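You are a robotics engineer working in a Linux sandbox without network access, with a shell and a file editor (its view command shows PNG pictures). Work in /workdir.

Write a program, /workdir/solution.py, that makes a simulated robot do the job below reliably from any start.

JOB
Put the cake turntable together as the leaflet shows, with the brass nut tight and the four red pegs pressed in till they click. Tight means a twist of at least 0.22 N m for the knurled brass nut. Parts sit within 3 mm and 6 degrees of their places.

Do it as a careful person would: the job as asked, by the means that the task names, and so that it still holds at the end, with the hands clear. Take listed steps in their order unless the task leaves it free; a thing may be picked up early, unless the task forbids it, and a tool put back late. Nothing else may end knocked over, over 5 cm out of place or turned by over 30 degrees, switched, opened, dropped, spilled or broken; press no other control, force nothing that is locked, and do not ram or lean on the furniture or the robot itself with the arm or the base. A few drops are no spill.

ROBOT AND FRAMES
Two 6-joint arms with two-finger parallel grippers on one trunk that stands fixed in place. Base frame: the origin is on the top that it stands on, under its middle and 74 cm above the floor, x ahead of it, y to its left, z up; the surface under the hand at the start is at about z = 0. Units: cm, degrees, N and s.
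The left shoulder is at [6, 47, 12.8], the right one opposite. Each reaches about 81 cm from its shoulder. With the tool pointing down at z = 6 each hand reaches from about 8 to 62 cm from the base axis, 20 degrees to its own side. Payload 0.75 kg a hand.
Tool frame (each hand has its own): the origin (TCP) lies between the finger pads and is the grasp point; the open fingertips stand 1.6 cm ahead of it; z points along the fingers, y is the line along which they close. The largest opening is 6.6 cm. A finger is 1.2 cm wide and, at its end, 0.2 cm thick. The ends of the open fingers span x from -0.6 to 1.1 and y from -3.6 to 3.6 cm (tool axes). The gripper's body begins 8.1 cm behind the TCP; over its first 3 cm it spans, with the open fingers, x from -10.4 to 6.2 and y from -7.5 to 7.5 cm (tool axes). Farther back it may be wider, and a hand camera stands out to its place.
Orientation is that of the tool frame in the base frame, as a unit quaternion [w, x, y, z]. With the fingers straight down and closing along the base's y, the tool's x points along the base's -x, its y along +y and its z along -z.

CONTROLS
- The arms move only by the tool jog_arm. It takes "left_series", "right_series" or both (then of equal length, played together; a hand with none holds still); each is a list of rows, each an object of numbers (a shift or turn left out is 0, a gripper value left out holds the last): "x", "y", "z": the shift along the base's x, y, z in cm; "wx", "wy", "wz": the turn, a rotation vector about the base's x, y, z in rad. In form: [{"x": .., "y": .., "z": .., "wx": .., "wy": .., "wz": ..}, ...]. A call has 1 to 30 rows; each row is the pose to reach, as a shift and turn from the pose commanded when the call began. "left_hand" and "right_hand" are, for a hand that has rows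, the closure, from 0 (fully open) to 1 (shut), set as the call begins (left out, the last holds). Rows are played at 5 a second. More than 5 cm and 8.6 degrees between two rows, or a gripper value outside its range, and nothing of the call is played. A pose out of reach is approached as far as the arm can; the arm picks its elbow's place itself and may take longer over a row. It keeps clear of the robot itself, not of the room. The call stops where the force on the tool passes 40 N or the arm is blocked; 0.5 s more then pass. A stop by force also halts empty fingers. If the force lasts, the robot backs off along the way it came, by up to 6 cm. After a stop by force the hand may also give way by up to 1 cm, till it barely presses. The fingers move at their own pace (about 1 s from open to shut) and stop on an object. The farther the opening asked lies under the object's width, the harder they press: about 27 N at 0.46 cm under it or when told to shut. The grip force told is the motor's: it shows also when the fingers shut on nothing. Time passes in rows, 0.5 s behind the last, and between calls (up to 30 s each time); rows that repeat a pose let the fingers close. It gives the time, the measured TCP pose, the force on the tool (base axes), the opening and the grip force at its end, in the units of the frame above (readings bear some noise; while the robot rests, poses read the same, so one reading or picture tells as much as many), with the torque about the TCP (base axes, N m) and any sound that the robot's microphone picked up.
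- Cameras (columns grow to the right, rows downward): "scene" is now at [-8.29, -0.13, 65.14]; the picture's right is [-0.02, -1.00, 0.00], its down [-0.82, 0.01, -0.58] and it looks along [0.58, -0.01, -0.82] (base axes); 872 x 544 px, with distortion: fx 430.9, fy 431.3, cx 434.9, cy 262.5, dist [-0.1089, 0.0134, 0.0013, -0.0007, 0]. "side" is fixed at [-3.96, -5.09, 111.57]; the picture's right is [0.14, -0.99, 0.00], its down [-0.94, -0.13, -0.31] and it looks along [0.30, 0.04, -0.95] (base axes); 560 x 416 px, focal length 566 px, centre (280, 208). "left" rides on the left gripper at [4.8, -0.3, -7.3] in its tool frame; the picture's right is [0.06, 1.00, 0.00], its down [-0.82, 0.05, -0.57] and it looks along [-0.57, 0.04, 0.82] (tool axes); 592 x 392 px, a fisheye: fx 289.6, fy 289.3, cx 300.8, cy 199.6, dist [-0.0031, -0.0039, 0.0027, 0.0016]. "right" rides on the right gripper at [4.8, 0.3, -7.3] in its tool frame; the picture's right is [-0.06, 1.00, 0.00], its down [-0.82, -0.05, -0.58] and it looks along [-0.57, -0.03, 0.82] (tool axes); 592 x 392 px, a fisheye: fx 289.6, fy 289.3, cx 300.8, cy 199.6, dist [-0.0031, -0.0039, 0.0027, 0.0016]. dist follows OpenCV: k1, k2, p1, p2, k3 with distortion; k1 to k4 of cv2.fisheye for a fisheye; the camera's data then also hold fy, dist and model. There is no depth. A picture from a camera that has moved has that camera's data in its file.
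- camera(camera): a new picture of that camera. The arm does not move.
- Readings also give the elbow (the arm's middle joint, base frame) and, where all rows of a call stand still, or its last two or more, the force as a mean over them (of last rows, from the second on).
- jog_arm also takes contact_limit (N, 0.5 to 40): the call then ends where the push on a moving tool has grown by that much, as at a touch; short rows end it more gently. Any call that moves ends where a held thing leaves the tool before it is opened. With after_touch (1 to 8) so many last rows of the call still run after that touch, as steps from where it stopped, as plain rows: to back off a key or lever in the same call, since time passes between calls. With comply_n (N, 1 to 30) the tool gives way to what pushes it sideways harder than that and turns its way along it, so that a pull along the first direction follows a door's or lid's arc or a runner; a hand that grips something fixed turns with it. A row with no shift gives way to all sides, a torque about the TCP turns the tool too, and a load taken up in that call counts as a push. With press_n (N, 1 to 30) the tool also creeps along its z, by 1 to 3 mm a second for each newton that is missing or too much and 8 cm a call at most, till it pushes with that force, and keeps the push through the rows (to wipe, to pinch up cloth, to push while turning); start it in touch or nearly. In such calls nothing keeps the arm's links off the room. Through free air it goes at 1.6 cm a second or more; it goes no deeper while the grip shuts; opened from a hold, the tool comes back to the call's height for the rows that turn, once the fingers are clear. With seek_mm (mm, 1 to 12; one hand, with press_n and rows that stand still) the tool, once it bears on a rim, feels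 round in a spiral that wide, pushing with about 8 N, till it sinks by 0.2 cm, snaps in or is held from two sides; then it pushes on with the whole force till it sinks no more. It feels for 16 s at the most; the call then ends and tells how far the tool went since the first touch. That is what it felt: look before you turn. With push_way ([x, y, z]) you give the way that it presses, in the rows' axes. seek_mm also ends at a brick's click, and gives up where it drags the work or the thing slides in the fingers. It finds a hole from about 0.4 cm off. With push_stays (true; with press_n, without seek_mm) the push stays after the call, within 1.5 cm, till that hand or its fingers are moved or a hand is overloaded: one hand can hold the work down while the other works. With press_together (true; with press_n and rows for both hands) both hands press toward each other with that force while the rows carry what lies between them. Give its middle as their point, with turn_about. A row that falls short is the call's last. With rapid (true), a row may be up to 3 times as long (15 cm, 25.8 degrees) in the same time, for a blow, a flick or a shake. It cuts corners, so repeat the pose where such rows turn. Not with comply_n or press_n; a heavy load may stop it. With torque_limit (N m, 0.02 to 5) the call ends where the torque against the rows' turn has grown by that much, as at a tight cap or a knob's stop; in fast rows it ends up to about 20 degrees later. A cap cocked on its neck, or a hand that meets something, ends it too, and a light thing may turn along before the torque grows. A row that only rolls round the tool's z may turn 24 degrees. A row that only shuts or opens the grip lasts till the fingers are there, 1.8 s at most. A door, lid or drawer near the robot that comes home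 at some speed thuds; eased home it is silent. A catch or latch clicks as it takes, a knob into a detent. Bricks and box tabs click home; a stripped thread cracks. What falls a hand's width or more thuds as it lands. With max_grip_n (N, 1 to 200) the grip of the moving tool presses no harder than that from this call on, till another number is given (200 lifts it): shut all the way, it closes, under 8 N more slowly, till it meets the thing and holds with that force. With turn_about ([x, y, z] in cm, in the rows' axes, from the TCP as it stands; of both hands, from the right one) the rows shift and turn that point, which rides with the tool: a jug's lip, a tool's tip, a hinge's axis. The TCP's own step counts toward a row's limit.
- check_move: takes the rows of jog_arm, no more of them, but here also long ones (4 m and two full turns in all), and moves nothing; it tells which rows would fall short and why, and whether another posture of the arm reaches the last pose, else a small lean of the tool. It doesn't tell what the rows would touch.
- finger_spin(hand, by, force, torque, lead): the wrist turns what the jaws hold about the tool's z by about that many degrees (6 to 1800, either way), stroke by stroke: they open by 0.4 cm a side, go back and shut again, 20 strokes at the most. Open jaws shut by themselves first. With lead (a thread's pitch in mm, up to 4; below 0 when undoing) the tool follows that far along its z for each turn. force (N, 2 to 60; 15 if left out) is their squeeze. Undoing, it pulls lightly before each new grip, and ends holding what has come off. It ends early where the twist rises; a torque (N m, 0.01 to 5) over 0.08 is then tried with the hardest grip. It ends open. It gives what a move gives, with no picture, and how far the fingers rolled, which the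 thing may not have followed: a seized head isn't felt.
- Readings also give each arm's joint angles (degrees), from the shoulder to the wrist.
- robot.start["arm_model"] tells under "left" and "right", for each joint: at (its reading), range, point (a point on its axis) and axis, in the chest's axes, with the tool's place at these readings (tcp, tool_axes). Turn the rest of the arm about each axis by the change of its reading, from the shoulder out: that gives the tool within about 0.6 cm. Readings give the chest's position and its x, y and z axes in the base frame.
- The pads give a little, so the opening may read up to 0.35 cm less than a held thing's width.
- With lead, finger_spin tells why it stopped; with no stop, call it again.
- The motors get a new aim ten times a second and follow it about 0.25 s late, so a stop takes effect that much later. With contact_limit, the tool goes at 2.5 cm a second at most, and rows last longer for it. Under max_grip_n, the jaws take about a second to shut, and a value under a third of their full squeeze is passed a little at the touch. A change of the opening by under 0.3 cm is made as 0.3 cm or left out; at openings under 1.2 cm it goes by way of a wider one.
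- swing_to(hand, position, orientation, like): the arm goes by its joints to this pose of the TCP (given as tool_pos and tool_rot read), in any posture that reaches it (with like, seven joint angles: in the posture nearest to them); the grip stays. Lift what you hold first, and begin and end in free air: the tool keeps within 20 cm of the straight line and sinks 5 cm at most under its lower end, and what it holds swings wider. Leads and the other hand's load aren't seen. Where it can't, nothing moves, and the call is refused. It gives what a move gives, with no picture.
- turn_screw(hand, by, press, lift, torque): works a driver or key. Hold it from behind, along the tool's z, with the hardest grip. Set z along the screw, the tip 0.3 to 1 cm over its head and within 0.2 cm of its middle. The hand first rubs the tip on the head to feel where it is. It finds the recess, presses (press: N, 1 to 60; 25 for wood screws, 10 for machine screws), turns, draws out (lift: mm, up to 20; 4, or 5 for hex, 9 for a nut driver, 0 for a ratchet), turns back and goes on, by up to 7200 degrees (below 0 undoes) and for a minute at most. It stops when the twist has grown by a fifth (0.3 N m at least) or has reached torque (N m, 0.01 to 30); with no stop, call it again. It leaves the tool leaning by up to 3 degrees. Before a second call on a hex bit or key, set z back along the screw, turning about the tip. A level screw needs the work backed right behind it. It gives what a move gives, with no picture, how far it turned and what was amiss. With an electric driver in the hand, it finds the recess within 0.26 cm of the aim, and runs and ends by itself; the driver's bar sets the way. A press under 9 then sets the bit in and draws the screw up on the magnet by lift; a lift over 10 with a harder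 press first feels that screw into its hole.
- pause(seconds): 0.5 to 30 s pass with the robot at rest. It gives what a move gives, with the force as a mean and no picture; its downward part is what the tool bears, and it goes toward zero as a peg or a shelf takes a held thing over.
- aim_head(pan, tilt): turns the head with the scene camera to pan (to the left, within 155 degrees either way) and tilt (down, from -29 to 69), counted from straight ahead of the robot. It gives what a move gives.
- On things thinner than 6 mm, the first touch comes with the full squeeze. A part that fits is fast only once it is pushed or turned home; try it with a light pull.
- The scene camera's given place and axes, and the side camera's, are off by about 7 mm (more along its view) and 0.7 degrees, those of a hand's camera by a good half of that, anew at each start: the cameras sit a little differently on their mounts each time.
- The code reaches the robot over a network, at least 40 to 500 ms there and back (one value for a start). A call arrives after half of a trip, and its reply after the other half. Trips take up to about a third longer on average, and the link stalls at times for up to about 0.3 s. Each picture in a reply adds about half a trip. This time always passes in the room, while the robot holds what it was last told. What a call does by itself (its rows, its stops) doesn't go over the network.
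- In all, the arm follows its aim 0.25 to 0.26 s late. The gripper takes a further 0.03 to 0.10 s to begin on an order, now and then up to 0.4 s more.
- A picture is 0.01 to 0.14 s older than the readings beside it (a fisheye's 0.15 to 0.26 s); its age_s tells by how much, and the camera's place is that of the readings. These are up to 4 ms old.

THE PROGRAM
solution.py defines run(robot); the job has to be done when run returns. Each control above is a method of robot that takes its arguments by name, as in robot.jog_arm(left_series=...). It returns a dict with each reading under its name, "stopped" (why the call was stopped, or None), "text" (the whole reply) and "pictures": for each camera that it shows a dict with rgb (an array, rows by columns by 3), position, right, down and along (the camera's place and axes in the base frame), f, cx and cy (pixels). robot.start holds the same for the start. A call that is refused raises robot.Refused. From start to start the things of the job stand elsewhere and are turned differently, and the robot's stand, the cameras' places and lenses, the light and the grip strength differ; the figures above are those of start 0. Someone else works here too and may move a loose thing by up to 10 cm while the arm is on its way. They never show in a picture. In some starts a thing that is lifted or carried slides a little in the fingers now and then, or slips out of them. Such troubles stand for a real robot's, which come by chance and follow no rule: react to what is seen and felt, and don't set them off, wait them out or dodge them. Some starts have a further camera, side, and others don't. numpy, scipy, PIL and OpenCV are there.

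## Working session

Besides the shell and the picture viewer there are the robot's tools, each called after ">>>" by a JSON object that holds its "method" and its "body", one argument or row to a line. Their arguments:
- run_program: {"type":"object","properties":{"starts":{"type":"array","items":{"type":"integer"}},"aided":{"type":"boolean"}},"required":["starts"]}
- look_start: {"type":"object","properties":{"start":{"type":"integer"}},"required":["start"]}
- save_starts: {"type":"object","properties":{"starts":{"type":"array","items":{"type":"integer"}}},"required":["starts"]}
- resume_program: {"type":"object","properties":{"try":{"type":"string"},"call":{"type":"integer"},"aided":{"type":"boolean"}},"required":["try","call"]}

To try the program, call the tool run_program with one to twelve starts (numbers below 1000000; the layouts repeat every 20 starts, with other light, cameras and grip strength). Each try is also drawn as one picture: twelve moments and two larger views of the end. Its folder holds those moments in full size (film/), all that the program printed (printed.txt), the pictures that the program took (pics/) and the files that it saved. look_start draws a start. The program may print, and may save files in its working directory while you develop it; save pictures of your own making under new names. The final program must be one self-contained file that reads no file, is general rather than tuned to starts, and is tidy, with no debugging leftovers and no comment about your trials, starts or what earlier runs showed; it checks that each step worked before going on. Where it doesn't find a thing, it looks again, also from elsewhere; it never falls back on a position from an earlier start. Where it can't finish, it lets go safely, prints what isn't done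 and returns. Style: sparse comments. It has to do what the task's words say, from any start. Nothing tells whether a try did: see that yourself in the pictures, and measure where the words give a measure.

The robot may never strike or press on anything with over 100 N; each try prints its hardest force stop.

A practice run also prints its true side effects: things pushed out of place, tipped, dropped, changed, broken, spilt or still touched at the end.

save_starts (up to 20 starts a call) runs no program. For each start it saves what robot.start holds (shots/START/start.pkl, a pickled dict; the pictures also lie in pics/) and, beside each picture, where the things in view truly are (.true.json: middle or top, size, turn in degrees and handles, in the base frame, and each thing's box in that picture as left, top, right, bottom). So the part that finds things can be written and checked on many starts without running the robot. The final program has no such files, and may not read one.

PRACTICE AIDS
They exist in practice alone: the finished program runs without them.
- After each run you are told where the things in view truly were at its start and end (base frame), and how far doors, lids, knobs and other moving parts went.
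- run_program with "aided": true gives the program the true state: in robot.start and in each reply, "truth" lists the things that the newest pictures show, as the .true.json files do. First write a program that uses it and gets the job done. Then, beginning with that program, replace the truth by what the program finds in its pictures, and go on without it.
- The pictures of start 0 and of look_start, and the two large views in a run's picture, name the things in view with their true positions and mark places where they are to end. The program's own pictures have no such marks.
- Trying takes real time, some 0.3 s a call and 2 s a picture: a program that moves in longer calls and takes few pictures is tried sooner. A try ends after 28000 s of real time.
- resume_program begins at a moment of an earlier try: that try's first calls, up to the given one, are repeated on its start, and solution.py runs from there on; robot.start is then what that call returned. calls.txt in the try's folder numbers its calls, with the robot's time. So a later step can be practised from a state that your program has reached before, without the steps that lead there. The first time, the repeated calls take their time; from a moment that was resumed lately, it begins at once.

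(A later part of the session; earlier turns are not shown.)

```bash
cd /workdir && cat src/f_job.py
```

```text
# Height of the fingertips at which a hand passes over everything.
CLEAR = 13.5


class Job:
    def __init__(self, robot):
        self.robot = robot
        self.left, self.right = self.arms = Arm(robot, 'left'), Arm(robot, 'right')
        self.scene = {}
        self.in_rack, self.in_base = set(range(8)), set()
        self.in_stand, self.in_platter = set(range(5)), set()
        self.done = []
        self.heights = {'base': BASE_TOP, 'rack': RACK_TOP, 'stand': STAND_TOP, 'cover': MAT + COVER_PLATE,
                        'nut': MAT + NUT, 'platter': MAT + PLATTER}

    def shape(self, name):
        if name == 'cover' and name in self.done:
            return lambda eye: covered_shape(eye, 'nut' in self.done, 'spindle' in self.done)
        return {'base': lambda eye: base_shape(eye, self.in_base), 'rack': lambda eye: rack_shape(eye, self.in_rack),
                'stand': lambda eye: stand_shape(eye, self.in_stand), 'cover': cover_shape, 'nut': nut_shape,
                'platter': lambda eye: platter_shape(eye, self.in_platter)}[name]

    def park(self, *arms):
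        for arm in arms or self.arms:
            home = frame((24, .96 * arm.chain.shoulder[1], 22), DOWN)
            if gap(arm.pose, home) > 4:
                arm.travel(home, CLEAR + 3)

    def survey(self, *names):
        self.park()
        view = View(self.robot.camera(camera='scene')['pictures']['scene'])
        for name in names:
            fit = find_in_scene(view, name, self.shape(name), self.heights[name])
            say('scene', name, show(fit.pose), fit.seen, fit.share)  #dev
            if not fit.good(.6):
                raise Failed(f'the {name} is not to be seen')
            self.scene[name] = fit.pose
            for arm in self.arms:
                arm.seen.pop(name, None)

    def where(self, arm, name):
        """A thing's pose as this arm knows it."""
        pose = arm.seen.get(name)
        if pose is None:
            pose = shifted(self.scene[name], 0 if arm.scene_shift is None else arm.scene_shift)
        return upright((*pose[:2, 3], self.heights[name]), yaw_of(pose))

    def spot(self, arm, name, view=None):
        """Measures a thing with a hand's camera; None if it is not where it should be."""
        view = view or arm.look()
        guess, fresh = self.where(arm, name), name not in arm.seen
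        fit = arm.measure(view, self.shape(name), guess, 2.2 if fresh else .8)
        if not fit.good():
            fit = arm.measure(view, self.shape(name), guess, 4, (-8, 0, 8))
        say(arm.side, name, show(fit.pose), fit.seen, fit.share, np.degrees(arm.offsets).round(1))  #dev
        snap(view, name, (self.shape(name), fit.pose))  #dev
        if not fit.good():
            return None
        if fresh and gap(fit.pose, guess) < 3:
            for other in self.arms:
                if other is arm or other.scene_shift is None:
                    other.scene_shift = (fit.pose - self.scene[name])[:3, 3] * [1, 1, 0]
        arm.seen[name] = fit.pose
        return fit.pose

    def approach(self, arm, name, grasp, heights, opening, tolerance=(.12, .15, 2)):
        """Comes down to a grasp on a thing in steps, looking at each; gives the last view."""
        level = 0
        for _ in range(len(heights) + 8):
            pose = arm.seen[name] if level else self.where(arm, name)
            goal = arm.within_reach(shifted(grasp(pose), heights[level] * Z))
            if level:
                arm.move(goal, step=1.2, opening=opening)
                say('miss', off(goal, arm.pose))  #dev
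            else:
                arm.travel(goal, CLEAR, opening=FULL_OPENING)
            if not heights[level]:
                arm.settle(goal, tolerance)
            view = arm.look()
            found = self.spot(arm, name, view)
            if found is None:
                self.survey(name)
                level = 0
            elif gap(found, pose) > (.3 if not heights[level] else 2.5):
                level = max(level - 1, 0)
            elif level == len(heights) - 1:
                return view
            else:
                level += 1
        raise Failed(f'the hand could not be brought to the {name}')

    def prepare(self):
        self.robot.aim_head(pan=0, tilt=55)
        self.park()
        for arm in self.arms:
            arm.calibrate()
            say(show(inverse(arm.told_mount) @ arm.mount))  #dev
        self.survey(*self.heights)

    def relocate(self, arm, name, pose):
        """Notes that an arm has brought a thing to a new place."""
        self.scene[name] = shifted(pose, -arm.scene_shift)
        for other in self.arms:
            other.seen.pop(name, None)
        arm.seen[name] = pose

    def obstacles(self, arm):
        """Upright cylinders around all things, by name: x, y, radius, top."""
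        def at(pose, radius, top):
            return (*pose[:2, 3], radius, top)

        base, rack, stand = (self.where(arm, name) for name in ('cover' if 'cover' in self.done else 'base', 'rack', 'stand'))
        things = {'base': [at(base, BASE_RADIUS, BASE_TOP + 1.3), at(base, HUB_RADIUS, BASE_TOP + SPINDLE_TOP)],
                  'rack': [at(rack @ rack_slot(k), 2.4, RACK_TOP + 1.3 * (k in self.in_rack)) for k in np.arange(0, 7.1, .5)],
                  'stand': [at(stand @ frame(y * Y), 1.7, STAND_TOP) for y in np.arange(-10, 10.1, 2)]
                  + [at(stand @ stand_slot(k), PEG_RADIUS, STAND_TOP + stand_slot(k)[2, 3]) for k in self.in_stand]}
        for name, radius in (('cover', BASE_RADIUS), ('nut', NUT_RADIUS), ('platter', PLATTER_RADIUS)):
            if name not in self.done:
                things[name] = [at(self.where(arm, name), radius, self.heights[name])]
        return things

    def room(self, things, hand, opening):
        """How far a hand stays from the nearest of some obstacles."""
        points, things = carry(hand, hand_points(opening))[:, None], np.vstack(list(things.values()))
        return float(np.maximum(length(points[..., :2] - things[:, :2]) - things[:, 2], points[..., 2] - things[:, 3]).min())

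    def plan_slide(self):
        """The arm and shift that bring the base where both arms reach it; an arm is strong only along itself."""
        here, things = self.where(self.left, 'base')[:3, 3], self.obstacles(self.left)
        things = np.vstack([circles for name, circles in things.items() if name != 'base'])

        def crowding(spots):
            room = length(spots[:, None, :2] - things[:, :2]) - things[:, 2] - BASE_RADIUS
            return np.maximum(1.7 - room.min(1), 0) ** 2

        def cost(spots):
            left, right = (length((spots - arm.chain.shoulder)[:, :2]) for arm in self.arms)
            return np.maximum(abs(left - 52) - 1.8, 0) ** 2 + .25 * np.maximum(right - 62, 0) ** 2 + 3 * crowding(spots)

        best = (cost(here[None])[0] - 1.5, None, None)
        for arm, skew, sign in itertools.product(self.arms, (-12, -6, 0, 6, 12), SIDES):
            shifts = np.arange(1, 12, .25)[:, None] * (turn(Z, arm.heading(here) + skew) @ X * sign)
            costs = cost(here + shifts) + 5 * np.maximum.accumulate(crowding(here + shifts) - crowding(here[None]) > 1)
            costs += .03 * length(shifts) + .01 * abs(skew)
            if costs.min() < best[0]:
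                best = (costs.min(), arm, shifts[costs.argmin()])
        return best[1:]

    def place_base(self):
        for _ in range(5):
            self.watch(self.left, 'base')
            arm, shift = self.plan_slide()
            if arm is None:
                return
            here = self.where(arm, 'base')[:3, 3]
            far = max((here, here + shift), key=lambda place: length(place - arm.chain.shoulder))
            for skew in (55, 45, 30, 0):
                heading = arm.heading(here) - np.sign(arm.chain.shoulder[1]) * skew
                lean = arm.lean_for(far + 2 * Z, heading, 15, 35, 6)
                if lean and arm.reaches(leaning(far + 2 * Z, heading, lean), 3):
                    break
            if not lean:
                raise Failed('the base is out of reach')
            self.park(self.other(arm))
            self.approach(arm, 'base', lambda base: leaning(carry(base, .8 * Z), heading, lean) @ frame(-lean / 90 * X),
                          (6, 3, 0), 5.5, (.25, .3, 3))
            if gap(self.where(arm, 'base'), frame(here)) < 2.5:
                start = arm.pose
                arm.grip(0)
                say('drag', arm.side, shift, heading, lean, arm.opening)  #dev
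                arm.haul(shift)
                arm.seen['base'] = shifted(arm.seen['base'], (arm.pose - start)[:3, 3] * [1, 1, 0])
                arm.grip(FULL_OPENING)
            arm.move(shifted(arm.pose, 5 * Z))
            if self.spot(arm, 'base') is None:
                self.survey('base')
            else:
                self.relocate(arm, 'base', arm.seen['base'])
        raise Failed('the base could not be brought within reach')

    def other(self, arm):
        return self.right if arm is self.left else self.left

    def watch(self, arm, name):
        """Sets a hand where its camera overlooks a thing."""
        def vantage(pose):
            heading = arm.heading(pose[:3, 3])
            return leaning(pose[:3, 3] + turn(Z, heading) @ (-12, 0, 14), heading, 30)

        if gap(self.other(arm).pose, self.where(arm, name)) < 22:
            self.park(self.other(arm))
        self.approach(arm, name, vantage, (1,), FULL_OPENING)

    def aim(self, arm, part, held, name, home, hover, tolerance=.06):
        """Carries a part over its place on a thing and lines it up; gives the hand's final pose and the part's hold."""
        arm.travel(arm.within_reach(shifted(home(self.where(arm, name), held), (hover + 2) * Z)), CLEAR + 1)
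        for step in range(4):
            view = arm.look()
            fit = arm.inspect(view, part.shape, held, part.shift, (.6, .2, .6))
            say('held', show(fit.pose), fit.seen, fit.share)  #dev
            snap(view, 'held', (part.shape, view.hand @ fit.pose))  #dev
            held = fit.pose
            view.hide(view.hand @ held, *part.hulls)
            goal = home(self.spot(arm, name, view), held)
            miss = carry(goal, held[:3, 3]) - carry(view.hand, held[:3, 3])
            say('to go', miss)  #dev
            if not step:
                arm.move(shifted(goal, hover * Z), step=1)
            arm.settle(shifted(goal, hover * Z), (tolerance, .3, 1.5), held[:3, 3], 4)
            say('settled', carry(goal, held[:3, 3]) - carry(arm.pose, held[:3, 3]))  #dev
            if step and length(miss[:2]) < .25:
                break
        return goal, held

    def insert(self, arm, goal, point, depth, force=5):
        """Lowers a part that meets its hole's rim depth above its place, feeling for the hole if it has to."""
        first = max(depth - 1.0, 0)
        above = arm.sink(shifted(goal, first * Z), point, .25) + first
        say('insert', depth, above, carry(goal, point) - carry(arm.pose, point), arm.force)  #dev
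        if above > depth - .3:
            arm.press(force, seek_mm=4)
        elif first:
            arm.sink(shifted(goal, -.2 * Z), point)
        say('inserted', carry(goal, point) - carry(arm.pose, point), arm.force)  #dev
        return float((carry(arm.pose, point) - carry(goal, point))[2])

    def roller_grasp(self, arm, seat):
        """Heading and lean with which an arm reaches a roller's seat, or None."""
        natural = arm.heading(seat[:3, 3])
        heading = natural + wrap(yaw_of(seat) + 90 - natural, 180)
        lean = arm.lean_for(seat[:3, 3] + 3.6 * Z, heading, 10)
        return lean and (heading, lean)

    def pick_roller(self, arm, slot):
        heading, lean = self.roller_grasp(arm, self.where(arm, 'rack') @ rack_slot(slot))

        def grasp(rack):
            square = heading + wrap(yaw_of(rack) + 90 - heading, 180)
            return leaning((rack @ rack_slot(slot))[:3, 3], square, lean) @ frame((0, 0, -.6 - lean / 130))

        view = self.approach(arm, 'rack', grasp, (7, 2.5, 0), 3.0)
        seat = arm.seen['rack'] @ rack_slot(slot)
        fit = view.refine(lambda eye: roller_shape(eye, True), seat, (.15, .15, .1, .5, .5, 3))
        say('roller', off(fit.pose, seat), fit.seen, fit.share)  #dev
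        snap(view, 'inrack', (lambda eye: roller_shape(eye, True), fit.pose))  #dev
        held = frame(carry(inverse(view.hand), fit.pose[:3, 3]) * [1, 0, 1], turn(Z, 90))
        width = arm.grip(0)
        arm.move(shifted(arm.pose, 3 * Z), step=1)
        say('width', width, arm.opening, held[:3, 3])  #dev
        self.in_rack.discard(slot)
        return held

    def seat_roller(self, arm, k, held):
        heading, lean = self.roller_grasp(arm, self.where(arm, 'base') @ pocket(k))

        def home(base, held):
            square = heading + wrap(yaw_of(base @ pocket(k)) + 90 - heading, 180)
            return leaning((base @ pocket(k))[:3, 3], square, lean) @ frame(-held[:3, 3])

        goal, held = self.aim(arm, ROLLER_PART, held, 'base', home, 2.5)
        above = arm.sink(goal, held[:3, 3])
        say('down', above, carry(goal, held[:3, 3]) - carry(arm.pose, held[:3, 3]), arm.force)  #dev
        arm.grip(3)
        arm.move(arm.within_reach(shifted(arm.pose, 3.5 * Z)), step=1.5)
        self.in_base.add(k)
        view = arm.look()
        seat = self.spot(arm, 'base', view) @ pocket(k)
        fit = view.search(lambda eye: roller_shape(eye, True), seat, (.3, .3, .6), (.2, .2, .5, 3, 3, 4))
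        say('seated', off(fit.pose, seat), fit.seen, fit.share, truth('roller', seat[:3, 3]))  #dev
        snap(view, 'seated', (lambda eye: roller_shape(eye, True), fit.pose))  #dev

    def fit_rollers(self):
        while len(self.in_base) < 8:
            empty = [k for k in range(8) if k not in self.in_base]
            seats = {k: self.where(self.right, 'base') @ pocket(k) for k in empty}
            far = [k for k in empty if (self.roller_grasp(self.right, seats[k]) or (0, 90))[1] > 25]
            arm, other = self.arms if far else self.arms[::-1]
            k = max(far or empty, key=lambda k: length(seats[k][:3, 3] - arm.chain.shoulder))
            checkpoint(self, f'roller{k}'); say(arm.side, far)  #dev
            self.park(other)
            self.seat_roller(arm, k, self.pick_roller(arm, min(self.in_rack)))

    def line_up(self, arm, name, shape, held, seat):
        """Brings a held disc to a seat above a thing, as the other hand's camera sees them."""
        watcher = self.other(arm)
        theirs = watcher.seen[name]
        mine = frame(self.where(arm, name)[:3, 3], theirs[:3, :3])
        across, span = mine @ inverse(theirs), (2, 2, 1.2)
        for _ in range(6):
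            view, hand = watcher.look(), inverse(across) @ arm.pose
            view.hide(hand, *hand_hulls(arm.opening))
            fit = view.search(shape, hand @ held, span, (2, 2, 2, 5, 5, 5))
            snap(view, 'lineup', (shape, fit.pose))  #dev
            miss = difference(theirs @ seat, fit.pose)
            say('line up', off(theirs @ seat, fit.pose), fit.seen, fit.share, 'held', show(inverse(hand) @ fit.pose))  #dev
            held, span = inverse(hand) @ fit.pose, (.5, .5, .5)
            if length(miss[:2]) < .08 and abs(miss[2]) < .3 and np.degrees(length(miss[3:])) < 1.5:
                break
            arm.settle(mine @ seat @ inverse(held), (.05, .25, 1), held[:3, 3], 3)
        return held, mine

    def fit_cover(self):
        arm = self.right
        self.park(self.left)
        base, cover = self.where(arm, 'base'), self.where(arm, 'cover')
        heading = arm.heading(base[:3, 3])
        lean = arm.lean_for(base[:3, 3] + 5 * Z, heading, 10)
        natural = arm.heading(cover[:3, 3])
        first = natural + wrap(heading + yaw_of(cover) - yaw_of(base) - natural, 45)
        view = self.approach(arm, 'cover', lambda pose: leaning(carry(pose, (.15 + lean / 115) * Z), first, lean) @ frame(-.15 * X),
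                             (6, 2.5, 0), FULL_OPENING)
        held = inverse(view.hand) @ arm.seen['cover']
        held[1, 3] = 0
        arm.grip(0)
        arm.move(shifted(arm.pose, 2 * Z), step=.8)
        say('width', arm.opening, show(held))  #dev
        self.watch(self.left, 'base')
        yaw = 45 * round((yaw_of(arm.pose @ held) + heading - first - yaw_of(base)) / 45)
        seat = upright((0, 0, COVER_PLATE + POST + .6), yaw)
        arm.travel(base @ shifted(seat, 1.2 * Z) @ inverse(held), CLEAR, step=2.5)
        held, base = self.line_up(arm, 'base', lambda eye: cover_shape(eye, ANY), held, seat)
        checkpoint(self, 'coverdown')  #dev
        goal = base @ upright((0, 0, COVER_PLATE), yaw) @ inverse(held)
        self.insert(arm, goal, held[:3, 3], POST)
        arm.relax()
        arm.grip(FULL_OPENING)
        arm.move(arm.within_reach(shifted(arm.pose, 5 * Z)), step=1.5)
        self.done.append('cover')
        self.heights['cover'] = BASE_TOP + COVER_PLATE
        self.relocate(self.left, 'cover', self.left.seen['base'])
        self.park(arm)
        self.spot(self.left, 'cover')
        say(truth('cover'), truth('base'))  #dev

    def free_heading(self, arm, name, grasp, opening):
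        """The heading nearest to the arm's own at which the hand has room around a thing."""
        pose = self.where(arm, name)
        things = {other: circles for other, circles in self.obstacles(arm).items() if other != name}
        natural = arm.heading(pose[:3, 3])
        return natural + max(range(-105, 106, 15), key=lambda skew: min(self.room(things, grasp(pose, natural + skew), opening), 1.5)
                             - abs(skew) / 200 - 9 * (not arm.reaches(shifted(grasp(pose, natural + skew), 3 * Z))))

    def standing(self, place, heading, lean, held):
        """The hand's pose in which a held part stands upright at a place."""
        rotation = leaning(place, heading, lean)[:3, :3]
        return frame(place, spin(np.cross(rotation @ held[:3, 2], Z)) @ rotation) @ frame(-held[:3, 3])

    def fit_nut(self):
        arm = self.left
        self.park(self.right)

        def grasp(nut, heading):
            return leaning(carry(nut, (.2 - NUT) * Z), heading, 0) @ frame(.25 * X)

        first = self.free_heading(arm, 'nut', grasp, 5.8)
        view = self.approach(arm, 'nut', lambda nut: grasp(nut, first), (9, 3, 0), 5.8, (.1, .15, 1))
        held = inverse(view.hand) @ arm.seen['nut']
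        held[1, 3] = 0
        arm.grip(0)
        arm.move(shifted(arm.pose, 2 * Z), step=1)
        say('width', arm.opening, show(held), first)  #dev
        heading = arm.heading(self.where(arm, 'cover')[:3, 3])
        depth = POST - COVER_PLATE - HUB
        goal, held = self.aim(arm, NUT_PART, held, 'cover',
                              lambda cover, held: self.standing(carry(cover, (HUB + NUT) * Z), heading, 0, held), depth + .6)
        self.kept = goal, held  #dev
        checkpoint(self, 'nutdown')  #dev
        say('sunk', arm.sink(shifted(goal, -.1 * Z), held[:3, 3], .25), arm.force)  #dev
        arm.look()  #dev
        say(truth('nut'), truth('base'))  #dev

    def assemble(self):
        self.prepare()
        self.place_base()
        self.fit_rollers()
        checkpoint(self, 'cover')  #dev
        self.fit_cover()
        checkpoint(self, 'nut')  #dev
        self.fit_nut()
```

```bash
cd /workdir && cat src/a_geometry.py src/c_shapes.py src/d_survey.py
```

```text
"""Assembles the cake turntable: base, eight rollers, cover, nut, spindle, platter, four pegs."""
import copy
import itertools

import cv2
import numpy as np
from scipy.spatial.transform import Rotation

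X, Y, Z = np.eye(3)
DOWN = np.diag([-1.0, 1.0, -1.0])


class Failed(Exception):
    """A step could not be finished."""


def turn(axis, degrees):
    return spin(np.radians(degrees) * np.asarray(axis, float))


def spin(vector):
    return cv2.Rodrigues(np.asarray(vector, float))[0]


def rotvec(matrix):
    return Rotation.from_matrix(matrix).as_rotvec()


def frame(position=(0, 0, 0), rotation=np.eye(3)):
    pose = np.eye(4)
    pose[:3, :3], pose[:3, 3] = rotation, position
    return pose


def inverse(pose):
    return frame(-pose[:3, :3].T @ pose[:3, 3], pose[:3, :3].T)


def carry(pose, points):
    return np.asarray(points, float) @ pose[:3, :3].T + pose[:3, 3]


def shifted(pose, by):
    return frame(pose[:3, 3] + by, pose[:3, :3])


def nudged(pose, change):
    return frame(pose[:3, 3] + change[:3], spin(change[3:]) @ pose[:3, :3])


def difference(pose, origin):
    return np.r_[pose[:3, 3] - origin[:3, 3], rotvec(pose[:3, :3] @ origin[:3, :3].T)]


def upright(position, yaw=0.0):
    return frame(position, turn(Z, yaw))


def leaning(position, heading, lean):
    """A hand that points down and, by lean, along heading; its camera is on the low side."""
    return frame(position, turn(Z, heading) @ turn(Y, -lean) @ DOWN)


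def yaw_of(pose):
    return float(np.degrees(np.arctan2(pose[1, 0], pose[0, 0])))


def tilt_of(pose):
    return float(np.degrees(np.arccos(np.clip(pose[2, 2], -1, 1))))


def wrap(angle, period=360.0):
    return (angle + period / 2) % period - period / 2


def length(vectors):
    return np.linalg.norm(vectors, axis=-1)


def unit(vectors):
    return vectors / (length(vectors)[..., None] + 1e-12)


def gap(a, b):
    return float(length(a[:2, 3] - b[:2, 3]))


# Sizes in cm. A part's frame lies in its top face; a roller's in its middle, x along the axle.
MAT = 1.4
BASE_TOP, BASE_RADIUS, POCKET_RING, POST = 7.4, 9.7, 7.37, 2.43
POST_RADIUS, POST_BORE = 1.4, .615
RACK_TOP, RACK_PITCH, AXLE_DEPTH = 3.8, 4.7, .3
STAND_TOP, STAND_PITCH = 3.05, 4.6
COVER_PLATE, HUB_RADIUS, HUB = .28, 2.58, 1.1
NUT_RADIUS, NUT_BORE, NUT = 2.22, 1.48, 1.2
PLATTER_RADIUS, PLATTER, PEG_RING = 11.0, 2.6, 6.66
PEG_RADIUS, PEG_HEAD, PEG = .9, 1.45, 2.2
SPINDLE_RADIUS, SPINDLE, SPINDLE_TOP = .6, 3.8, 3.9
AXLE_ALONG_X = frame(rotation=turn(Y, 90))
SIDES = (1, -1)


def pocket_edges(cue):
    parts = [line((-.75, t * 1.806, 0), (.75, t * 1.806, 0), 4, t * Y, cue) for t in SIDES]
    parts += [line((s * 1.604, -.28, 0), (s * 1.604, .28, 0), 2, s * X, cue) for s in SIDES]
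    for s, t in itertools.product(SIDES, SIDES):
        parts.append(line((s * .827, t * .45, 0), (s * .827, t * 1.75, 0), 3, s * X, cue))
        parts.append(line((s * .92, t * .333, 0), (s * 1.55, t * .333, 0), 2, t * Y, cue))
    return np.vstack(parts)


def pocket(k):
    return upright((0, 0, 0), 45 * k) @ frame((POCKET_RING, 0, -AXLE_DEPTH))


def rack_slot(k):
    return frame((0, (3.5 - k) * RACK_PITCH, -AXLE_DEPTH))


def stand_slot(k):
    """Slot 0 holds the spindle, slots 1 to 4 the pegs."""
    return frame((0, (k - 2) * STAND_PITCH, PEG_HEAD if k else 2.55))


def peg_hole(k):
    return upright((0, 0, 0), 45 + 90 * k) @ frame((PEG_RING, 0, 0))


BASE_POCKETS = around(moved(pocket_edges(GREEN), frame((POCKET_RING, 0, 0))), 8)
RACK_POCKETS = np.vstack([moved(pocket_edges(WOOD), frame(rack_slot(k)[:3, 3] * Y)) for k in range(8)])
WINDOWS = around(np.vstack([line((POCKET_RING + s * .96, -1.7, 0), (POCKET_RING + s * .96, 1.7, 0), 5, s * X, DARK) for s in SIDES]
                           + [line((POCKET_RING - .8, t * 1.8, 0), (POCKET_RING + .8, t * 1.8, 0), 3, t * Y, DARK) for t in SIDES]), 8)


def clear_of_rollers(edges, eye, seats):
    for seat in seats:
        edges = unhidden(edges, eye, 1.66, -.76, .76, seat @ AXLE_ALONG_X)
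    return edges


def facing(edges, eye):
    """Which of a top face's edges show the wall below them."""
    return ((eye - edges[:, :3]) * edges[:, 6:9]).sum(1) < 0


def base_shape(eye, filled=()):
    rim = ring(BASE_RADIUS, 0, 110, TEAL)
    rim[facing(rim, eye), 9] = GREEN
    edges = clear_of_rollers(np.vstack([rim, BASE_POCKETS]), eye, [pocket(k) for k in filled])
    return np.vstack([unhidden(edges, eye, 1.55, 0, POST), ring(POST_BORE, POST * Z, 14, DARK)])


def board(half_x, half_y, height, eye):
    parts = []
    for s in SIDES:
        parts.append(line((s * half_x, -half_y, 0), (s * half_x, half_y, 0), int(3 * half_y), -s * X, WOOD))
        parts.append(line((-half_x, s * half_y, 0), (half_x, s * half_y, 0), 8, -s * Y, WOOD))
    edges = np.vstack(parts)
    edges[facing(edges, eye), 2] = -height
    return edges


def rack_shape(eye, filled=range(8)):
    pockets = RACK_POCKETS.copy()
    pockets[:, 9] = BRIGHT
    edges = np.vstack([board(2.31, 19.05, RACK_TOP - MAT, eye), pockets])
    return clear_of_rollers(edges, eye, [rack_slot(k) for k in filled])


def roller_shape(eye, sunk=False):
    own = carry(inverse(AXLE_ALONG_X), eye)
    wheel = silhouette([(1.45, .7), (1.6, .55), (1.6, -.55), (1.45, -.7)], own, ANY, 56, 8)
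    axle = unhidden(silhouette([(.28, 1.5), (.28, -1.5)], own, ANY, 12, 6), own, 1.62, -.78, .78)
    edges = moved(np.vstack([unhidden(wheel, own, .3, -1.5, 1.5), axle]), AXLE_ALONG_X)
    return edges[edges[:, 2] > AXLE_DEPTH + .05] if sunk else edges


def peg_shape(eye):
    return silhouette([(PEG_RADIUS - .08, 0), (PEG_RADIUS, -.08), (PEG_RADIUS, -PEG_HEAD)], eye, RED, 36, 7)


def spindle_shape(eye, showing=SPINDLE):
    edges = silhouette([(.45, 0), (SPINDLE_RADIUS, -.15), (SPINDLE_RADIUS, .15 - SPINDLE), (.45, -SPINDLE)], eye, ANY, 28, 7)
    return edges[edges[:, 2] > -showing - .01]


def stand_shape(eye, filled=range(5)):
    edges = board(1.6, 11.2, STAND_TOP - MAT, eye)
    parts = []
    for k in filled:
        seat = stand_slot(k)
        own = carry(inverse(seat), eye)
        edges = unhidden(edges, eye, PEG_RADIUS + .1 if k else SPINDLE_RADIUS + .1, -3, 0, seat)
        parts.append(moved(peg_shape(own) if k else spindle_shape(own, 1.2), seat))
    return np.vstack([edges] + parts)


def cover_shape(eye, cue=DARK):
    edges = np.vstack([ring(BASE_RADIUS, 0, 110, DARK), WINDOWS])
    edges[facing(edges, eye), 2] = -COVER_PLATE
    edges[:, 9] = cue
    return np.vstack([unhidden(edges, eye, HUB_RADIUS + .1, 0, HUB), ring(1.49, HUB * Z, 16, ANY),
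                      ring(HUB_RADIUS, HUB * Z, 16, ANY)])


def post_shape(eye, nut=False, spindle=False):
    """What stands out of the cover's middle, in the cover's frame."""
    top = POST - COVER_PLATE
    if nut:
        edges = silhouette([(NUT_RADIUS, HUB + NUT), (NUT_RADIUS, HUB)], eye, BRASS, 64)
    else:
        edges = np.vstack([silhouette([(POST_RADIUS, top), (POST_RADIUS, HUB)], eye, ANY, 44),
                           unhidden(silhouette([(HUB_RADIUS, HUB), (HUB_RADIUS, 0)], eye, ANY, 40, 3), eye, 1.5, HUB, top)])
    if not spindle:
        return np.vstack([edges, ring(POST_BORE, top * Z, 28, DARK)])
    seat = frame((SPINDLE_TOP - COVER_PLATE) * Z)
    return np.vstack([unhidden(edges, eye, SPINDLE_RADIUS + .1, -SPINDLE, 0, seat),
                      moved(spindle_shape(carry(inverse(seat), eye), SPINDLE_TOP - POST - .2), seat)])


def covered_shape(eye, nut=False, spindle=False):
    """The cover as it lies on the base, with the rollers in its windows."""
    seats = [frame(-COVER_PLATE * Z) @ pocket(k) for k in range(8)]
    rim = ring(BASE_RADIUS, 0, 150, ANY)
    rim[facing(rim, eye), 2] = -COVER_PLATE
    wheels = np.vstack([moved(roller_shape(carry(inverse(seat), eye), True), seat) for seat in seats])
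    wheels[:, 9] = BRIGHT
    edges = np.vstack([clear_of_rollers(rim, eye, seats), wheels[wheels[:, 2] > .15][::3]])
    return np.vstack([unhidden(edges, eye, HUB_RADIUS + .1, 0, HUB + NUT + spindle), post_shape(eye, nut, spindle)])


def nut_shape(eye):
    upper, lower = ring(NUT_BORE, 0, 36, BRASS), ring(NUT_BORE, -NUT * Z, 36, BRASS)
    inner = np.vstack([upper, lower]) * np.r_[np.ones(6), -np.ones(3), 1]
    other = np.where(inner[:, 2] < 0, 0, -NUT)
    through = inner[:, :3] + (eye - inner[:, :3]) * ((other - inner[:, 2]) / (eye[2] - inner[:, 2]))[:, None]
    return np.vstack([silhouette([(NUT_RADIUS, 0), (NUT_RADIUS, -NUT)], eye, BRASS, 56),
                      inner[length(through[:, :2]) < NUT_BORE]])


def platter_shape(eye, pegs=()):
    edges = np.vstack([ring(PLATTER_RADIUS, 0, 110, BRIGHT), ring(.664, 0, 20, DARK)]
                      + [ring(.4, peg_hole(k)[:3, 3], 14, DARK) for k in range(4)])
    for k in pegs:
        edges = unhidden(edges, eye, PEG_RADIUS + .1, -.1, PEG_HEAD + .3, peg_hole(k))
    return edges


def finger_shape(opening):
    """Silhouette of both fingers, in a frame between their tips."""
    parts = []
    for s in SIDES:
        near, far = np.array([.5, s * (opening / 2 - .03), 0]), np.array([-.49, s * (opening / 2 - .03), 0])
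        back, out = np.array([-.367, s * .104, -1]), np.array([.194, s * .457, -1])
        parts += [line(near - .08 * X, far + .08 * X, 14, s * Y, ANY),
                  line(far + .1 * back, far + 3 * back, 16, s * Y, ANY),
                  line(near + s * .17 * Y + .2 * out, near + s * .17 * Y + 2.5 * out, 16, -X, ANY)]
    edges = np.vstack(parts)
    edges[:, 9] = DARK
    return edges


def hand_hulls(opening):
    """Corner points of convex pieces of the hand, in the fingertips' frame."""
    hulls = []
    for s in SIDES:
        rows = [(0, .5, -.5, .25), (3.5, 1.2, -1.8, 1.9), (4, 2, -2, 4.2), (9.7, 2.4, -3, 4.2)]
        corners = [[(x, s * (opening / 2 + y), -back) for x in (near, far) for y in (0, out)] for back, near, far, out in rows]
        hulls += [np.vstack(corners[:2]), np.vstack(corners[2:])]
    for xs, y in (((5.8, -10.8), 2.5), ((2.6, -3.4), 7.5)):
        hulls.append(np.array(list(itertools.product(xs, (y, -y), (-9.7, -14)))))
    return hulls


def hand_points(opening):
    """Points all over the hand, and along its camera's view of the fingertips."""
    return np.vstack([(hull[:, None] * share + hull * (1 - share)).reshape(-1, 3)
                      for hull in hand_hulls(opening) for share in (.5, .75)] + [np.linspace((4.4, 0, -8.9), (2.3, 0, -1), 8)])


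class Part:
    """A small part: its outline, convex pieces that cover it, its width in a grip, how it can shift there."""

    def __init__(self, name, shape, hulls, width, shift=(.4, .15, .3, 1.5, 4, 1.5)):
        self.name, self.shape, self.hulls, self.width, self.shift = name, shape, hulls, width, shift


ROLLER_PART = Part('roller', roller_shape, [carry(AXLE_ALONG_X, cylinder(*size)) for size in ((1.75, -.85, .85), (.38, -1.6, 1.6))],
                   1.4, (.4, .15, .3, 2, .1, 2))
NUT_PART = Part('nut', nut_shape, [cylinder(NUT_RADIUS + .15, -NUT - .1, .1)], 2 * NUT_RADIUS)
SPINDLE_PART = Part('spindle', spindle_shape, [cylinder(SPINDLE_RADIUS + .1, -SPINDLE - .1, .1)], 2 * SPINDLE_RADIUS)
PEG_PART = Part('peg', peg_shape, [cylinder(PEG_RADIUS + .1, -PEG_HEAD - .1, .1), cylinder(.45, -PEG - .1, 0)], 2 * PEG_RADIUS)


def disc_kernel(inner, outer, rim):
    def kernel(x, y):
        radius = np.hypot(x, y)
        return 1.0 * ((radius >= inner) & (radius < outer)) - ((radius > outer + .3 * rim) & (radius < outer + 1.3 * rim))
    return kernel


def board_kernel(half_x, half_y, yaw):
    def kernel(x, y):
        c, s = np.cos(np.radians(yaw)), np.sin(np.radians(yaw))
        beyond = np.maximum(abs(c * x + s * y) - half_x, abs(c * y - s * x) - half_y)
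        return 1.0 * (beyond < 0) - ((beyond > .4) & (beyond < 1.8))
    return kernel


def peg_row_kernel(yaw):
    def kernel(x, y):
        spots = [carry(upright((0, 0, 0), yaw) @ stand_slot(k), (0, 0, 0)) for k in range(1, 5)]
        radius = np.min([np.hypot(x - spot[0], y - spot[1]) for spot in spots], 0)
        return 1.0 * (radius < .9) - ((radius > 1.3) & (radius < 2.1))
    return kernel


def best_of(fits):
    return max(fits, key=lambda fit: fit.share * fit.seen / (fit.seen + 12))


def find_in_scene(view, name, shape, z):
    """Searches the whole table for a part or rack that stands level at a known height."""
    cue, kernels, yaws, span = {
        'base': (TEAL, [(0, disc_kernel(0, 9.5, 2))], np.arange(-20, 25, 5), (1.2, 1.2, 0)),
        'cover': (DARK, [(0, disc_kernel(0, 9.5, 1.5))], np.arange(-20, 25, 5), (1.2, 1.2, 0)),
        'platter': (BRIGHT, [(0, disc_kernel(0, 10.8, 1.5))], np.arange(-45, 45, 6), (1.2, 1.2, 0)),
        'nut': (BRASS, [(0, disc_kernel(1.4, 2.3, 1))], (0,), (.8, .8, 0)),
        'rack': (WOOD, [(a, board_kernel(2.4, 18.8, a)) for a in range(-12, 13, 4)], (-1.5, 0, 1.5), (1.2, 7, 0)),
        'stand': (RED, [(a, peg_row_kernel(a)) for a in range(-12, 13, 6)], (-2, 0, 2), (1.2, 5.5, 0))}[name]
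    image = view.log @ CUES[cue]
    spread = (5, 5, .3, .5, .5, .1 if name == 'nut' else 40)
    fits = []
    for yaw, kernel in sorted(kernels, key=lambda option: abs(option[0])):
        for place in view.peaks(image, z, kernel, 5):
            fits.append(view.search(shape, upright(place, yaw), span, spread, yaws, tries=3))
            if fits[-1].good(.9):
                return fits[-1]
    return best_of(fits)
```

```bash
cd /workdir && cat src/b_vision.py dev.py build.py x2.py; ls runs
```

```text
# An outline is an array of edge points: place, tangent, inward direction, colour cue.
ANY, BRIGHT, DARK, GREEN, TEAL, WOOD, RED, BRASS, PALE, GREY = range(10)
CUES = np.array([[.33, .33, .33], [.33, .33, .33], [-.33, -.33, -.33], [0, 1, 0], [-1, .6, .4],
                 [1, 0, -1], [1, -1, 0], [.5, .5, -1], [.1, .3, .6], [-.8, 0, .8]], np.float32)


def edge_points(places, tangents, inward, cue):
    places = np.atleast_2d(places)
    return np.hstack([places, np.broadcast_to(tangents, places.shape),
                      np.broadcast_to(inward, places.shape), np.full((len(places), 1), cue)])


def line(a, b, count, inward, cue):
    a, b = np.asarray(a, float), np.asarray(b, float)
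    steps = (np.arange(count)[:, None] + .5) / count
    return edge_points(a + steps * (b - a), unit(b - a), inward, cue)


def radials(count):
    angles = (np.arange(count) + .5) * 2 * np.pi / count
    return np.c_[np.cos(angles), np.sin(angles), np.zeros(count)]


def cylinder(radius, low, high):
    return np.vstack([radius * radials(32) + z * Z for z in (low, high)])


def ring(radius, centre, count, cue):
    out = radials(count)
    return edge_points(centre + radius * out, np.cross(Z, out), -out, cue)


def moved(edges, pose):
    rotation = pose[:3, :3].T
    return np.hstack([carry(pose, edges[:, :3]), edges[:, 3:6] @ rotation, edges[:, 6:9] @ rotation, edges[:, 9:]])


def around(edges, count):
    return np.vstack([moved(edges, upright((0, 0, 0), 360 * k / count)) for k in range(count)])


def silhouette(profile, eye, cue, count, per_cm=5):
    """Outline of a convex turned body; its profile runs (radius, z) from the top down."""
    profile = np.asarray(profile, float)
    slopes = np.diff(profile, axis=0)
    normals = np.vstack([[0, 1], unit(np.c_[-slopes[:, 1], slopes[:, 0]]), [0, -1]])
    out, parts = radials(count), []
    for (radius, z), above, below in zip(profile, normals, normals[1:]):
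        places = radius * out + z * Z
        faces = [n[0] * out + n[1] * Z for n in (above, below)]
        front = [((eye - places) * face).sum(1) > 0 for face in faces]
        parts.append(edge_points(places, np.cross(Z, out), -faces[0] - faces[1], cue)[front[0] != front[1]])
    for a, b, normal in zip(profile, profile[1:], normals[1:]):
        cosine = (normal[0] * a[0] - normal[1] * (eye[2] - a[1])) / (normal[0] * length(eye[:2]) + 1e-9)
        if abs(cosine) < 1:
            for angle in np.arctan2(eye[1], eye[0]) + np.array([1, -1]) * np.arccos(cosine):
                way = np.array([np.cos(angle), np.sin(angle), 0])
                parts.append(line(a[0] * way + a[1] * Z, b[0] * way + b[1] * Z, int(length(b - a) * per_cm),
                                  -normal[0] * way - normal[1] * Z, cue))
    return np.vstack(parts)


def unhidden(edges, eye, radius, low, high, pose=np.eye(4)):
    """The edge points whose line of sight misses a cylinder."""
    back = inverse(pose)
    start = carry(back, edges[:, :3])
    way = carry(back, eye) - start
    ends = (np.array([[low], [high]]) - start[:, 2]) / np.where(abs(way[:, 2]) < 1e-9, 1e-9, way[:, 2])
    first, last = np.maximum(ends.min(0), 0), np.minimum(ends.max(0), 1)
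    nearest = np.clip(-(start * way)[:, :2].sum(1) / ((way[:, :2] ** 2).sum(1) + 1e-9), first, last)
    return edges[(first >= last) | (length(start[:, :2] + nearest[:, None] * way[:, :2]) > radius)]


def sample(image, pixels):
    flat = np.asarray(pixels, np.float32).reshape(pixels.shape[0], -1, 2)
    values = cv2.remap(image, flat, None, cv2.INTER_LINEAR, borderMode=cv2.BORDER_REPLICATE)
    return values.reshape(pixels.shape[:-1] + image.shape[2:])


class Fit:
    """A pose found in a picture, with how many edge points were in view and what share agreed."""

    def __init__(self, pose, seen=0, share=0.0, doubt=None):
        self.pose, self.seen, self.share, self.doubt = pose, seen, share, doubt

    def good(self, share=.55, seen=30):
        return self.share >= share and self.seen >= seen


class View:
    def __init__(self, picture):
        axes = np.array([picture[k] for k in ('right', 'down', 'along')], float).T
        self.pose = frame(picture['position'], spin(rotvec(axes)))
        self.focal = np.array([picture['f'], picture.get('fy', picture['f'])])
        self.centre = np.array([picture['cx'], picture['cy']])
        self.fisheye = picture.get('model') == 'fisheye'
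        self.dist = np.r_[picture.get('dist', ()), np.zeros(5)]
        self.rgb = cv2.GaussianBlur(np.asarray(picture['rgb'], np.float32), (0, 0), .6)
        self.log = np.log(self.rgb + 14)
        self.blind = np.ones(self.rgb.shape[:2], np.float32)
        self.blind[3:-3, 3:-3] = 0

    def lens(self, points):
        x, y, z = points[..., 0], points[..., 1], points[..., 2]
        k = self.dist
        if self.fisheye:
            radius = np.hypot(x, y) + 1e-9
            angle = np.arctan2(radius, z)
            a2 = angle * angle
            gain = angle * (1 + a2 * (k[0] + a2 * (k[1] + a2 * (k[2] + a2 * k[3])))) / radius
            return np.stack([x * gain, y * gain], -1) * self.focal + self.centre
        x, y = np.clip(x / np.maximum(z, 1e-3), -1.6, 1.6), np.clip(y / np.maximum(z, 1e-3), -1.6, 1.6)
        r2 = x * x + y * y
        gain = 1 + r2 * (k[0] + r2 * (k[1] + r2 * k[4]))
        return np.stack([x * gain + 2 * k[2] * x * y + k[3] * (r2 + 2 * x * x),
                         y * gain + 2 * k[3] * x * y + k[2] * (r2 + 2 * y * y)], -1) * self.focal + self.centre

    def project(self, points):
        return self.lens((np.asarray(points, float) - self.pose[:3, 3]) @ self.pose[:3, :3])

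    def rays(self):
        """Each pixel's direction in a fisheye's own axes."""
        rows, columns = np.indices(self.blind.shape)
        offset = (np.stack([columns, rows], -1) - self.centre) / self.focal
        angle = length(offset)
        return np.dstack([unit(offset) * np.sin(angle)[..., None], np.cos(angle)]).astype(np.float32)

    def visible(self, points):
        return sample(self.blind, self.project(points)[:, None])[:, 0] < .1

    def colours(self, points):
        """Log colours at those of the points that are in view."""
        return sample(self.log, self.project(points)[:, None])[:, 0][self.visible(points)]

    def hide(self, pose, *hulls):
        """Leaves out the parts of the picture that convex bodies cover."""
        self.blind = self.blind.copy()
        for hull in hulls:
            cv2.fillConvexPoly(self.blind, cv2.convexHull(self.project(carry(pose, hull)).round().astype(np.int32)), 1)

    def edges(self, shape, pose):
        """A shape's edge points in the world, with their pixels and inward normals."""
        edges = moved(shape(carry(inverse(pose), self.pose[:3, 3])), pose)
        pixels = self.project(edges[:, :3])
        normals = unit(self.project(edges[:, :3] + .01 * edges[:, 3:6]) - pixels)[:, ::-1] * [1, -1]
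        inward = self.project(edges[:, :3] + .01 * edges[:, 6:9]) - pixels
        normals *= np.where((normals * inward).sum(1) < 0, -1, 1)[:, None]
        return edges[:, :3], pixels, normals, edges[:, 9].astype(int)

    def matches(self, shape, pose, reach):
        """For each visible edge point, the nearest fitting step in colour along its normal."""
        points, pixels, normals, cues = self.edges(shape, pose)
        keep = sample(self.blind, pixels[:, None])[:, 0] < .1
        points, pixels, normals, cues = points[keep], pixels[keep], normals[keep], cues[keep]
        if not len(points):
            return points, pixels, normals, np.zeros(0, bool)
        steps = np.arange(-reach - 1.5, reach + 1.6, .5)
        grid = pixels[:, None] + steps[:, None] * normals[:, None]
        along = normals[:, None, ::-1] * [1, -1]
        colours = sum(sample(self.rgb, grid + k * along) for k in (-1, 0, 1)) / 3
        change = np.log((colours[:, 5:-1] + 14) / (colours[:, 1:-5] + 14))
        strength = np.where(cues[:, None] == ANY, .6 * length(change), np.einsum('nkc,nc->nk', change, CUES[cues]))
        strength *= sample(self.blind, grid[:, 3:-3]) < .5
        steps, rows = steps[3:-3], np.arange(len(points))
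        padded = np.pad(strength, ((0, 0), (1, 1)), constant_values=9)
        peaks = (strength >= padded[:, :-2]) & (strength >= padded[:, 2:])
        best = np.argmax(peaks * np.sqrt(np.clip(strength, 0, .6)) * (1 - .5 * (steps / reach) ** 2), 1)
        slope = np.einsum('nkc,nc->nk', colours[:, 4:-2] - colours[:, 2:-4],
                          colours[rows, best + 5] - colours[rows, best + 1])
        weight = np.maximum(slope, 0) ** 3 * (abs(steps - steps[best, None]) < 1.3) + 1e-9
        offsets = (weight * steps).sum(1) / weight.sum(1)
        return points, pixels + offsets[:, None] * normals, normals, peaks[rows, best] & (strength[rows, best] > .05)

    def refine(self, shape, pose, spread, prior=None, reaches=(6, 4, 3, 2.5)):
        """Robust fit of a shape's pose; spread is the prior's width in cm (3) and degrees (3)."""
        prior = pose if prior is None else prior
        stiffness = 1 / (np.asarray(spread, float) * np.r_[1, 1, 1, np.radians([1, 1, 1])]) ** 2
        for reach in reaches:
            points, targets, normals, found = self.matches(shape, pose, reach)
            if found.sum() < 6:
                return Fit(pose, len(points))
            own = carry(inverse(pose), points)
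            for _ in range(3):
                points = carry(pose, own)
                misses = ((self.project(points) - targets) * normals).sum(1)
                pull = np.stack([((self.project(points + 1e-3 * axis) - targets) * normals).sum(1) - misses
                                 for axis in (X, Y, Z)], 1) / 1e-3
                jacobian = np.hstack([pull, np.cross(points - pose[:3, 3], pull)])
                weights = found / (1 + (misses / (.35 * reach)) ** 2) ** 2
                weighted = jacobian.T * weights
                doubt = np.linalg.inv(weighted @ jacobian + np.diag(stiffness))
                pose = nudged(pose, -doubt @ (weighted @ misses + stiffness * difference(pose, prior)))
        return Fit(pose, len(points), float(np.mean(found & (abs(misses) < 1.0))), doubt)

    def search(self, shape, pose, span, spread, yaws=(0,), tries=4):
        """Best fit within span (cm along x, y, z) of a pose."""
        distance = length(pose[:3, 3] - self.pose[:3, 3])
        step = max(2.5 * distance / self.focal[0], np.sqrt(span[0] * span[1]) / 14)
        blur = step * self.focal[0] / distance
        axes = [np.arange(-(s // d), s // d + 1) * d for s, d in zip(span, (step, step, 2.5 * step))]
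        shifts = np.stack(np.meshgrid(*axes), -1).reshape(-1, 3)
        soft = cv2.GaussianBlur(self.log, (0, 0), .4 * blur)
        options = []
        for yaw in yaws:
            start = frame(pose[:3, 3], turn(Z, yaw) @ pose[:3, :3])
            points, _, normals, cues = self.edges(shape, start)
            chosen = np.random.default_rng(0).permutation(len(points))[:140]
            pixels = self.project(points[chosen] + shifts[:, None])
            across = .7 * blur * normals[chosen]
            change = sample(soft, pixels + across) - sample(soft, pixels - across)
            strength = np.einsum('gnc,nc->gn', change, CUES[cues[chosen]])
            strength = np.where(cues[chosen] == ANY, .6 * abs(strength), strength)
            seen = sample(self.blind, pixels) < .1
            scores = (np.clip(strength, -.1, .25) * seen).sum(1) / (seen.sum(1) + 12)
            options += [(scores[k], shifted(start, shifts[k])) for k in np.argsort(-scores)[:40]]
        starts = []
        for _, start in sorted(options, key=lambda option: -option[0]):
            if len(starts) < tries and all(length(difference(start, s) * [1, 1, .4, 0, 0, 6]) > 2.2 * step for s in starts):
                starts.append(start)
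        reaches = (max(6, 1.8 * blur), max(5, blur), 4, 3, 2.5)
        fits = [self.refine(shape, start, spread, pose, reaches) for start in starts]
        return max(fits, key=lambda fit: fit.share * fit.seen / (fit.seen + 12))

    def peaks(self, cue, z, kernel, count=3, scale=3):
        """Places at a height where a colour cue best matches a kernel, a function of x and y."""
        xs, ys = np.arange(2, 66, 1 / scale), np.arange(-58, 62, 1 / scale)
        pixels = self.project(np.stack(np.broadcast_arrays(xs[:, None], ys, z), -1))
        near = np.arange(-24 * scale, 24 * scale + 1) / scale
        weights = kernel(near[:, None], near[None]).astype(np.float32)
        for sign in (1, -1):
            weights[weights * sign > 0] /= abs(weights[weights * sign > 0].sum())
        response = cv2.filter2D(sample(cue, pixels), -1, weights, borderType=cv2.BORDER_REPLICATE)
        response[sample(self.blind, pixels) > .1] = -9
        places = []
        for _ in range(count):
            i, j = np.unravel_index(response.argmax(), response.shape)
            places.append(np.array([xs[i], ys[j], z]))
            cv2.circle(response, (int(j), int(i)), 3 * scale, -9, -1)
        return places
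import pickle as _pk,base64 as _b64,zlib as _zl,traceback as _tb,re as _re
np.set_printoptions(precision=2,suppress=True,linewidth=200)
_LOG=[];_FITS=[];_JOB=[None];_STATEOF=lambda:{k:copy.copy(getattr(_JOB[0],k)) for k in('in_rack','in_base','in_stand','in_platter','done')};_STATE=None
class _Spy:
    def __init__(s,robot): s._r=robot; s.start=robot.start; s.Refused=robot.Refused; s.n=0; s.truth=robot.start.get('truth'); s.t=0; s.pictures=0
    def __getattr__(s,name):
        f=getattr(s._r,name)
        def call(**kw):
            r=f(**kw); s.n+=1; s.pictures+=name=='camera'
            if r.get('truth') is not None: s.truth=r['truth']
            s.t=r.get('time',s.t)
            _LOG.append(dict(n=s.n,name=name,kw=kw,r={k:v for k,v in r.items() if k not in('pictures',)}))
            extra=[l for l in r['text'].split('\n') if l and not l.startswith(('left','right','chest','head','time','taken','stops so far'))]
            if extra or r['stopped']: print('   #',s.n,name,r['stopped'],extra)
            return r
        return call
_SPY=[None]
def say(*a): print(f'[{_SPY[0].n} {_SPY[0].t:.0f}s]',*[round(float(x),2) if isinstance(x,(float,np.floating)) else x for x in a])
def show(p): return f'{p[:3,3]} rv{np.degrees(rotvec(p[:3,:3])).round(1)}'
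def off(a,b): return difference(a,b)*[1,1,1,57.3,57.3,57.3]
def truth(word,near=None,within=3):
    t=[(x['centre'],x['yaw'],x['tilt']) for x in (_SPY[0].truth or []) if word in x['name']]
    return [x for x in t if near is None or length(np.array(x[0][:2])-near[:2])<within]
def snap(view,name,*pairs):
    im=cv2.resize(np.clip(255*(view.rgb/255)**.8,0,255).astype(np.uint8)[:,:,::-1],None,fx=2,fy=2,interpolation=cv2.INTER_CUBIC)
    for shape,pose in pairs:
        pts,tg,n,found=view.matches(shape,pose,2.5);px=view.project(pts)
        for p,t,f in zip(px,tg,found): cv2.circle(im,tuple(((p+.5)*2).astype(int)),2,(255,0,255) if f and length(p-t)<1 else (0,0,255),-1)
    _FITS.append(dict(n=_SPY[0].n,name=name,number=getattr(view,'number',None),camera=view.pose,hand=getattr(view,'hand',None),poses=[p for _,p in pairs],blind=cv2.imencode('.png',(view.blind>.5).astype(np.uint8))[1],state=_STATEOF()))
    cv2.putText(im,f'{_SPY[0].n} {name}',(8,30),0,1,(0,255,0),2)
    cv2.imwrite(f'v{_SPY[0].n:04d}_{name}.jpg',im,[1,85])
def _plain(o,skip): return {k:v for k,v in vars(o).items() if k not in skip}
def checkpoint(job,name):
    st=dict(n=_SPY[0].n,job=_plain(job,('robot','left','right','arms')),
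            arms=[dict(_plain(a,('robot','rays','reply','chain')),chain=vars(a.chain)) for a in job.arms],lens=job.lens_for_dev)
    _pk.dump(st,open(f's{_SPY[0].n:04d}_{name}.pkl','wb'));say('=====',name)
def _restore(spy):
    st=_pk.loads(_zl.decompress(_b64.b64decode(_STATE)));spy.n=st['n']
    job=Job.__new__(Job);vars(job).update(st['job']);job.robot=spy;arms=[]
    for d,lens in zip(st['arms'],st['lens']):
        a=Arm.__new__(Arm);c=Chain.__new__(Chain);vars(c).update(d['chain']);vars(a).update(d);a.chain=c;a.robot=spy;a.reply=spy.start
        v=View.__new__(View);v.centre,v.focal,shape=lens;v.blind=np.zeros(shape);a.rays=v.rays();arms.append(a)
    job.left,job.right=job.arms=tuple(arms)
    return job
def experiment(job): job.assemble()
def run(robot):
    spy=_Spy(robot);_SPY[0]=spy
    try:
        if _STATE: job=_restore(spy)
        else:
            job=Job(spy);job.lens_for_dev=[(v.centre,v.focal,v.blind.shape) for v in (View(robot.start['pictures'][s]) for s in('left','right'))]
        _JOB[0]=job;experiment(job)
    except Exception: print(_tb.format_exc()[-1200:])
    finally: _pk.dump(_LOG,open('log.pkl','wb'));_pk.dump(_FITS,open('fits.pkl','wb'))
"""build.py final            -> tidy solution.py
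   build.py dev [x.py] [try_dir state_name]  -> practice solution.py (x.py may override STEPS/experiment)"""
import sys,glob,re,base64,zlib
src=''.join(open(f).read() for f in sorted(glob.glob('src/*.py')))
clean=''.join(l for l in src.splitlines(True) if not l.rstrip().endswith('#dev'))
open('lib.py','w').write(clean)
if sys.argv[1]=='final': open('solution.py','w').write(clean)
else:
    out=src+'\n\n'+open('dev.py').read()
    for a in sys.argv[2:]:
        if a.endswith('.py'): out+='\n\n'+open(a).read()
        elif a.endswith('.pkl'): out+='\n_STATE='+repr(base64.b64encode(zlib.compress(open(a,'rb').read())))+'\n'
    open('solution.py','w').write(out)
def experiment(job):
    job.heights['cover']=BASE_TOP+COVER_PLATE
    job.fit_nut()
    arm=job.left
    goal,held=job.kept
    cover=arm.seen['cover']
    def rep(w):
        v=arm.look();say(w,arm.pose[:3,3]-cover[:3,3],'q6',np.degrees(arm.joints[5]),'open',arm.opening,arm.reply['left_grasp_force'],'F',arm.force,'T',arm.reply['left_wrist_torque'],truth('nut'));return v
    rep('start')
    for k in range(6):
        ok=arm.roll(160,20,torque_limit=.12)
        rep('stroke')
        if not ok: break
        arm.grip(5.5);arm.relax()
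        arm.roll(-160,20)
        g=frame(carry(cover,(HUB+.3)*Z),arm.pose[:3,:3])@frame(.42*X)
        arm.settle(g,(.1,.15,2),tries=3)
        v=rep('back');snap(v,'nut',(job.shape('cover'),cover))
        arm.grip(0,max_grip_n=10);rep('grip')
    arm.grip(0,max_grip_n=200)
    for lim in (.3,.3,.3):
        arm.roll(min(np.degrees(arm.joints[5])+40,170),1.5,torque_limit=lim);rep('tighten')
    arm.grip(6);arm.move(shifted(arm.pose,3*Z));v=rep('up');job.done.append('nut');job.spot(arm,'cover',v)
002_start5
003_start3
004_start9
005_start5
006_start5
007_start5
008_start5
009_start5
010_start5
011_start5
```

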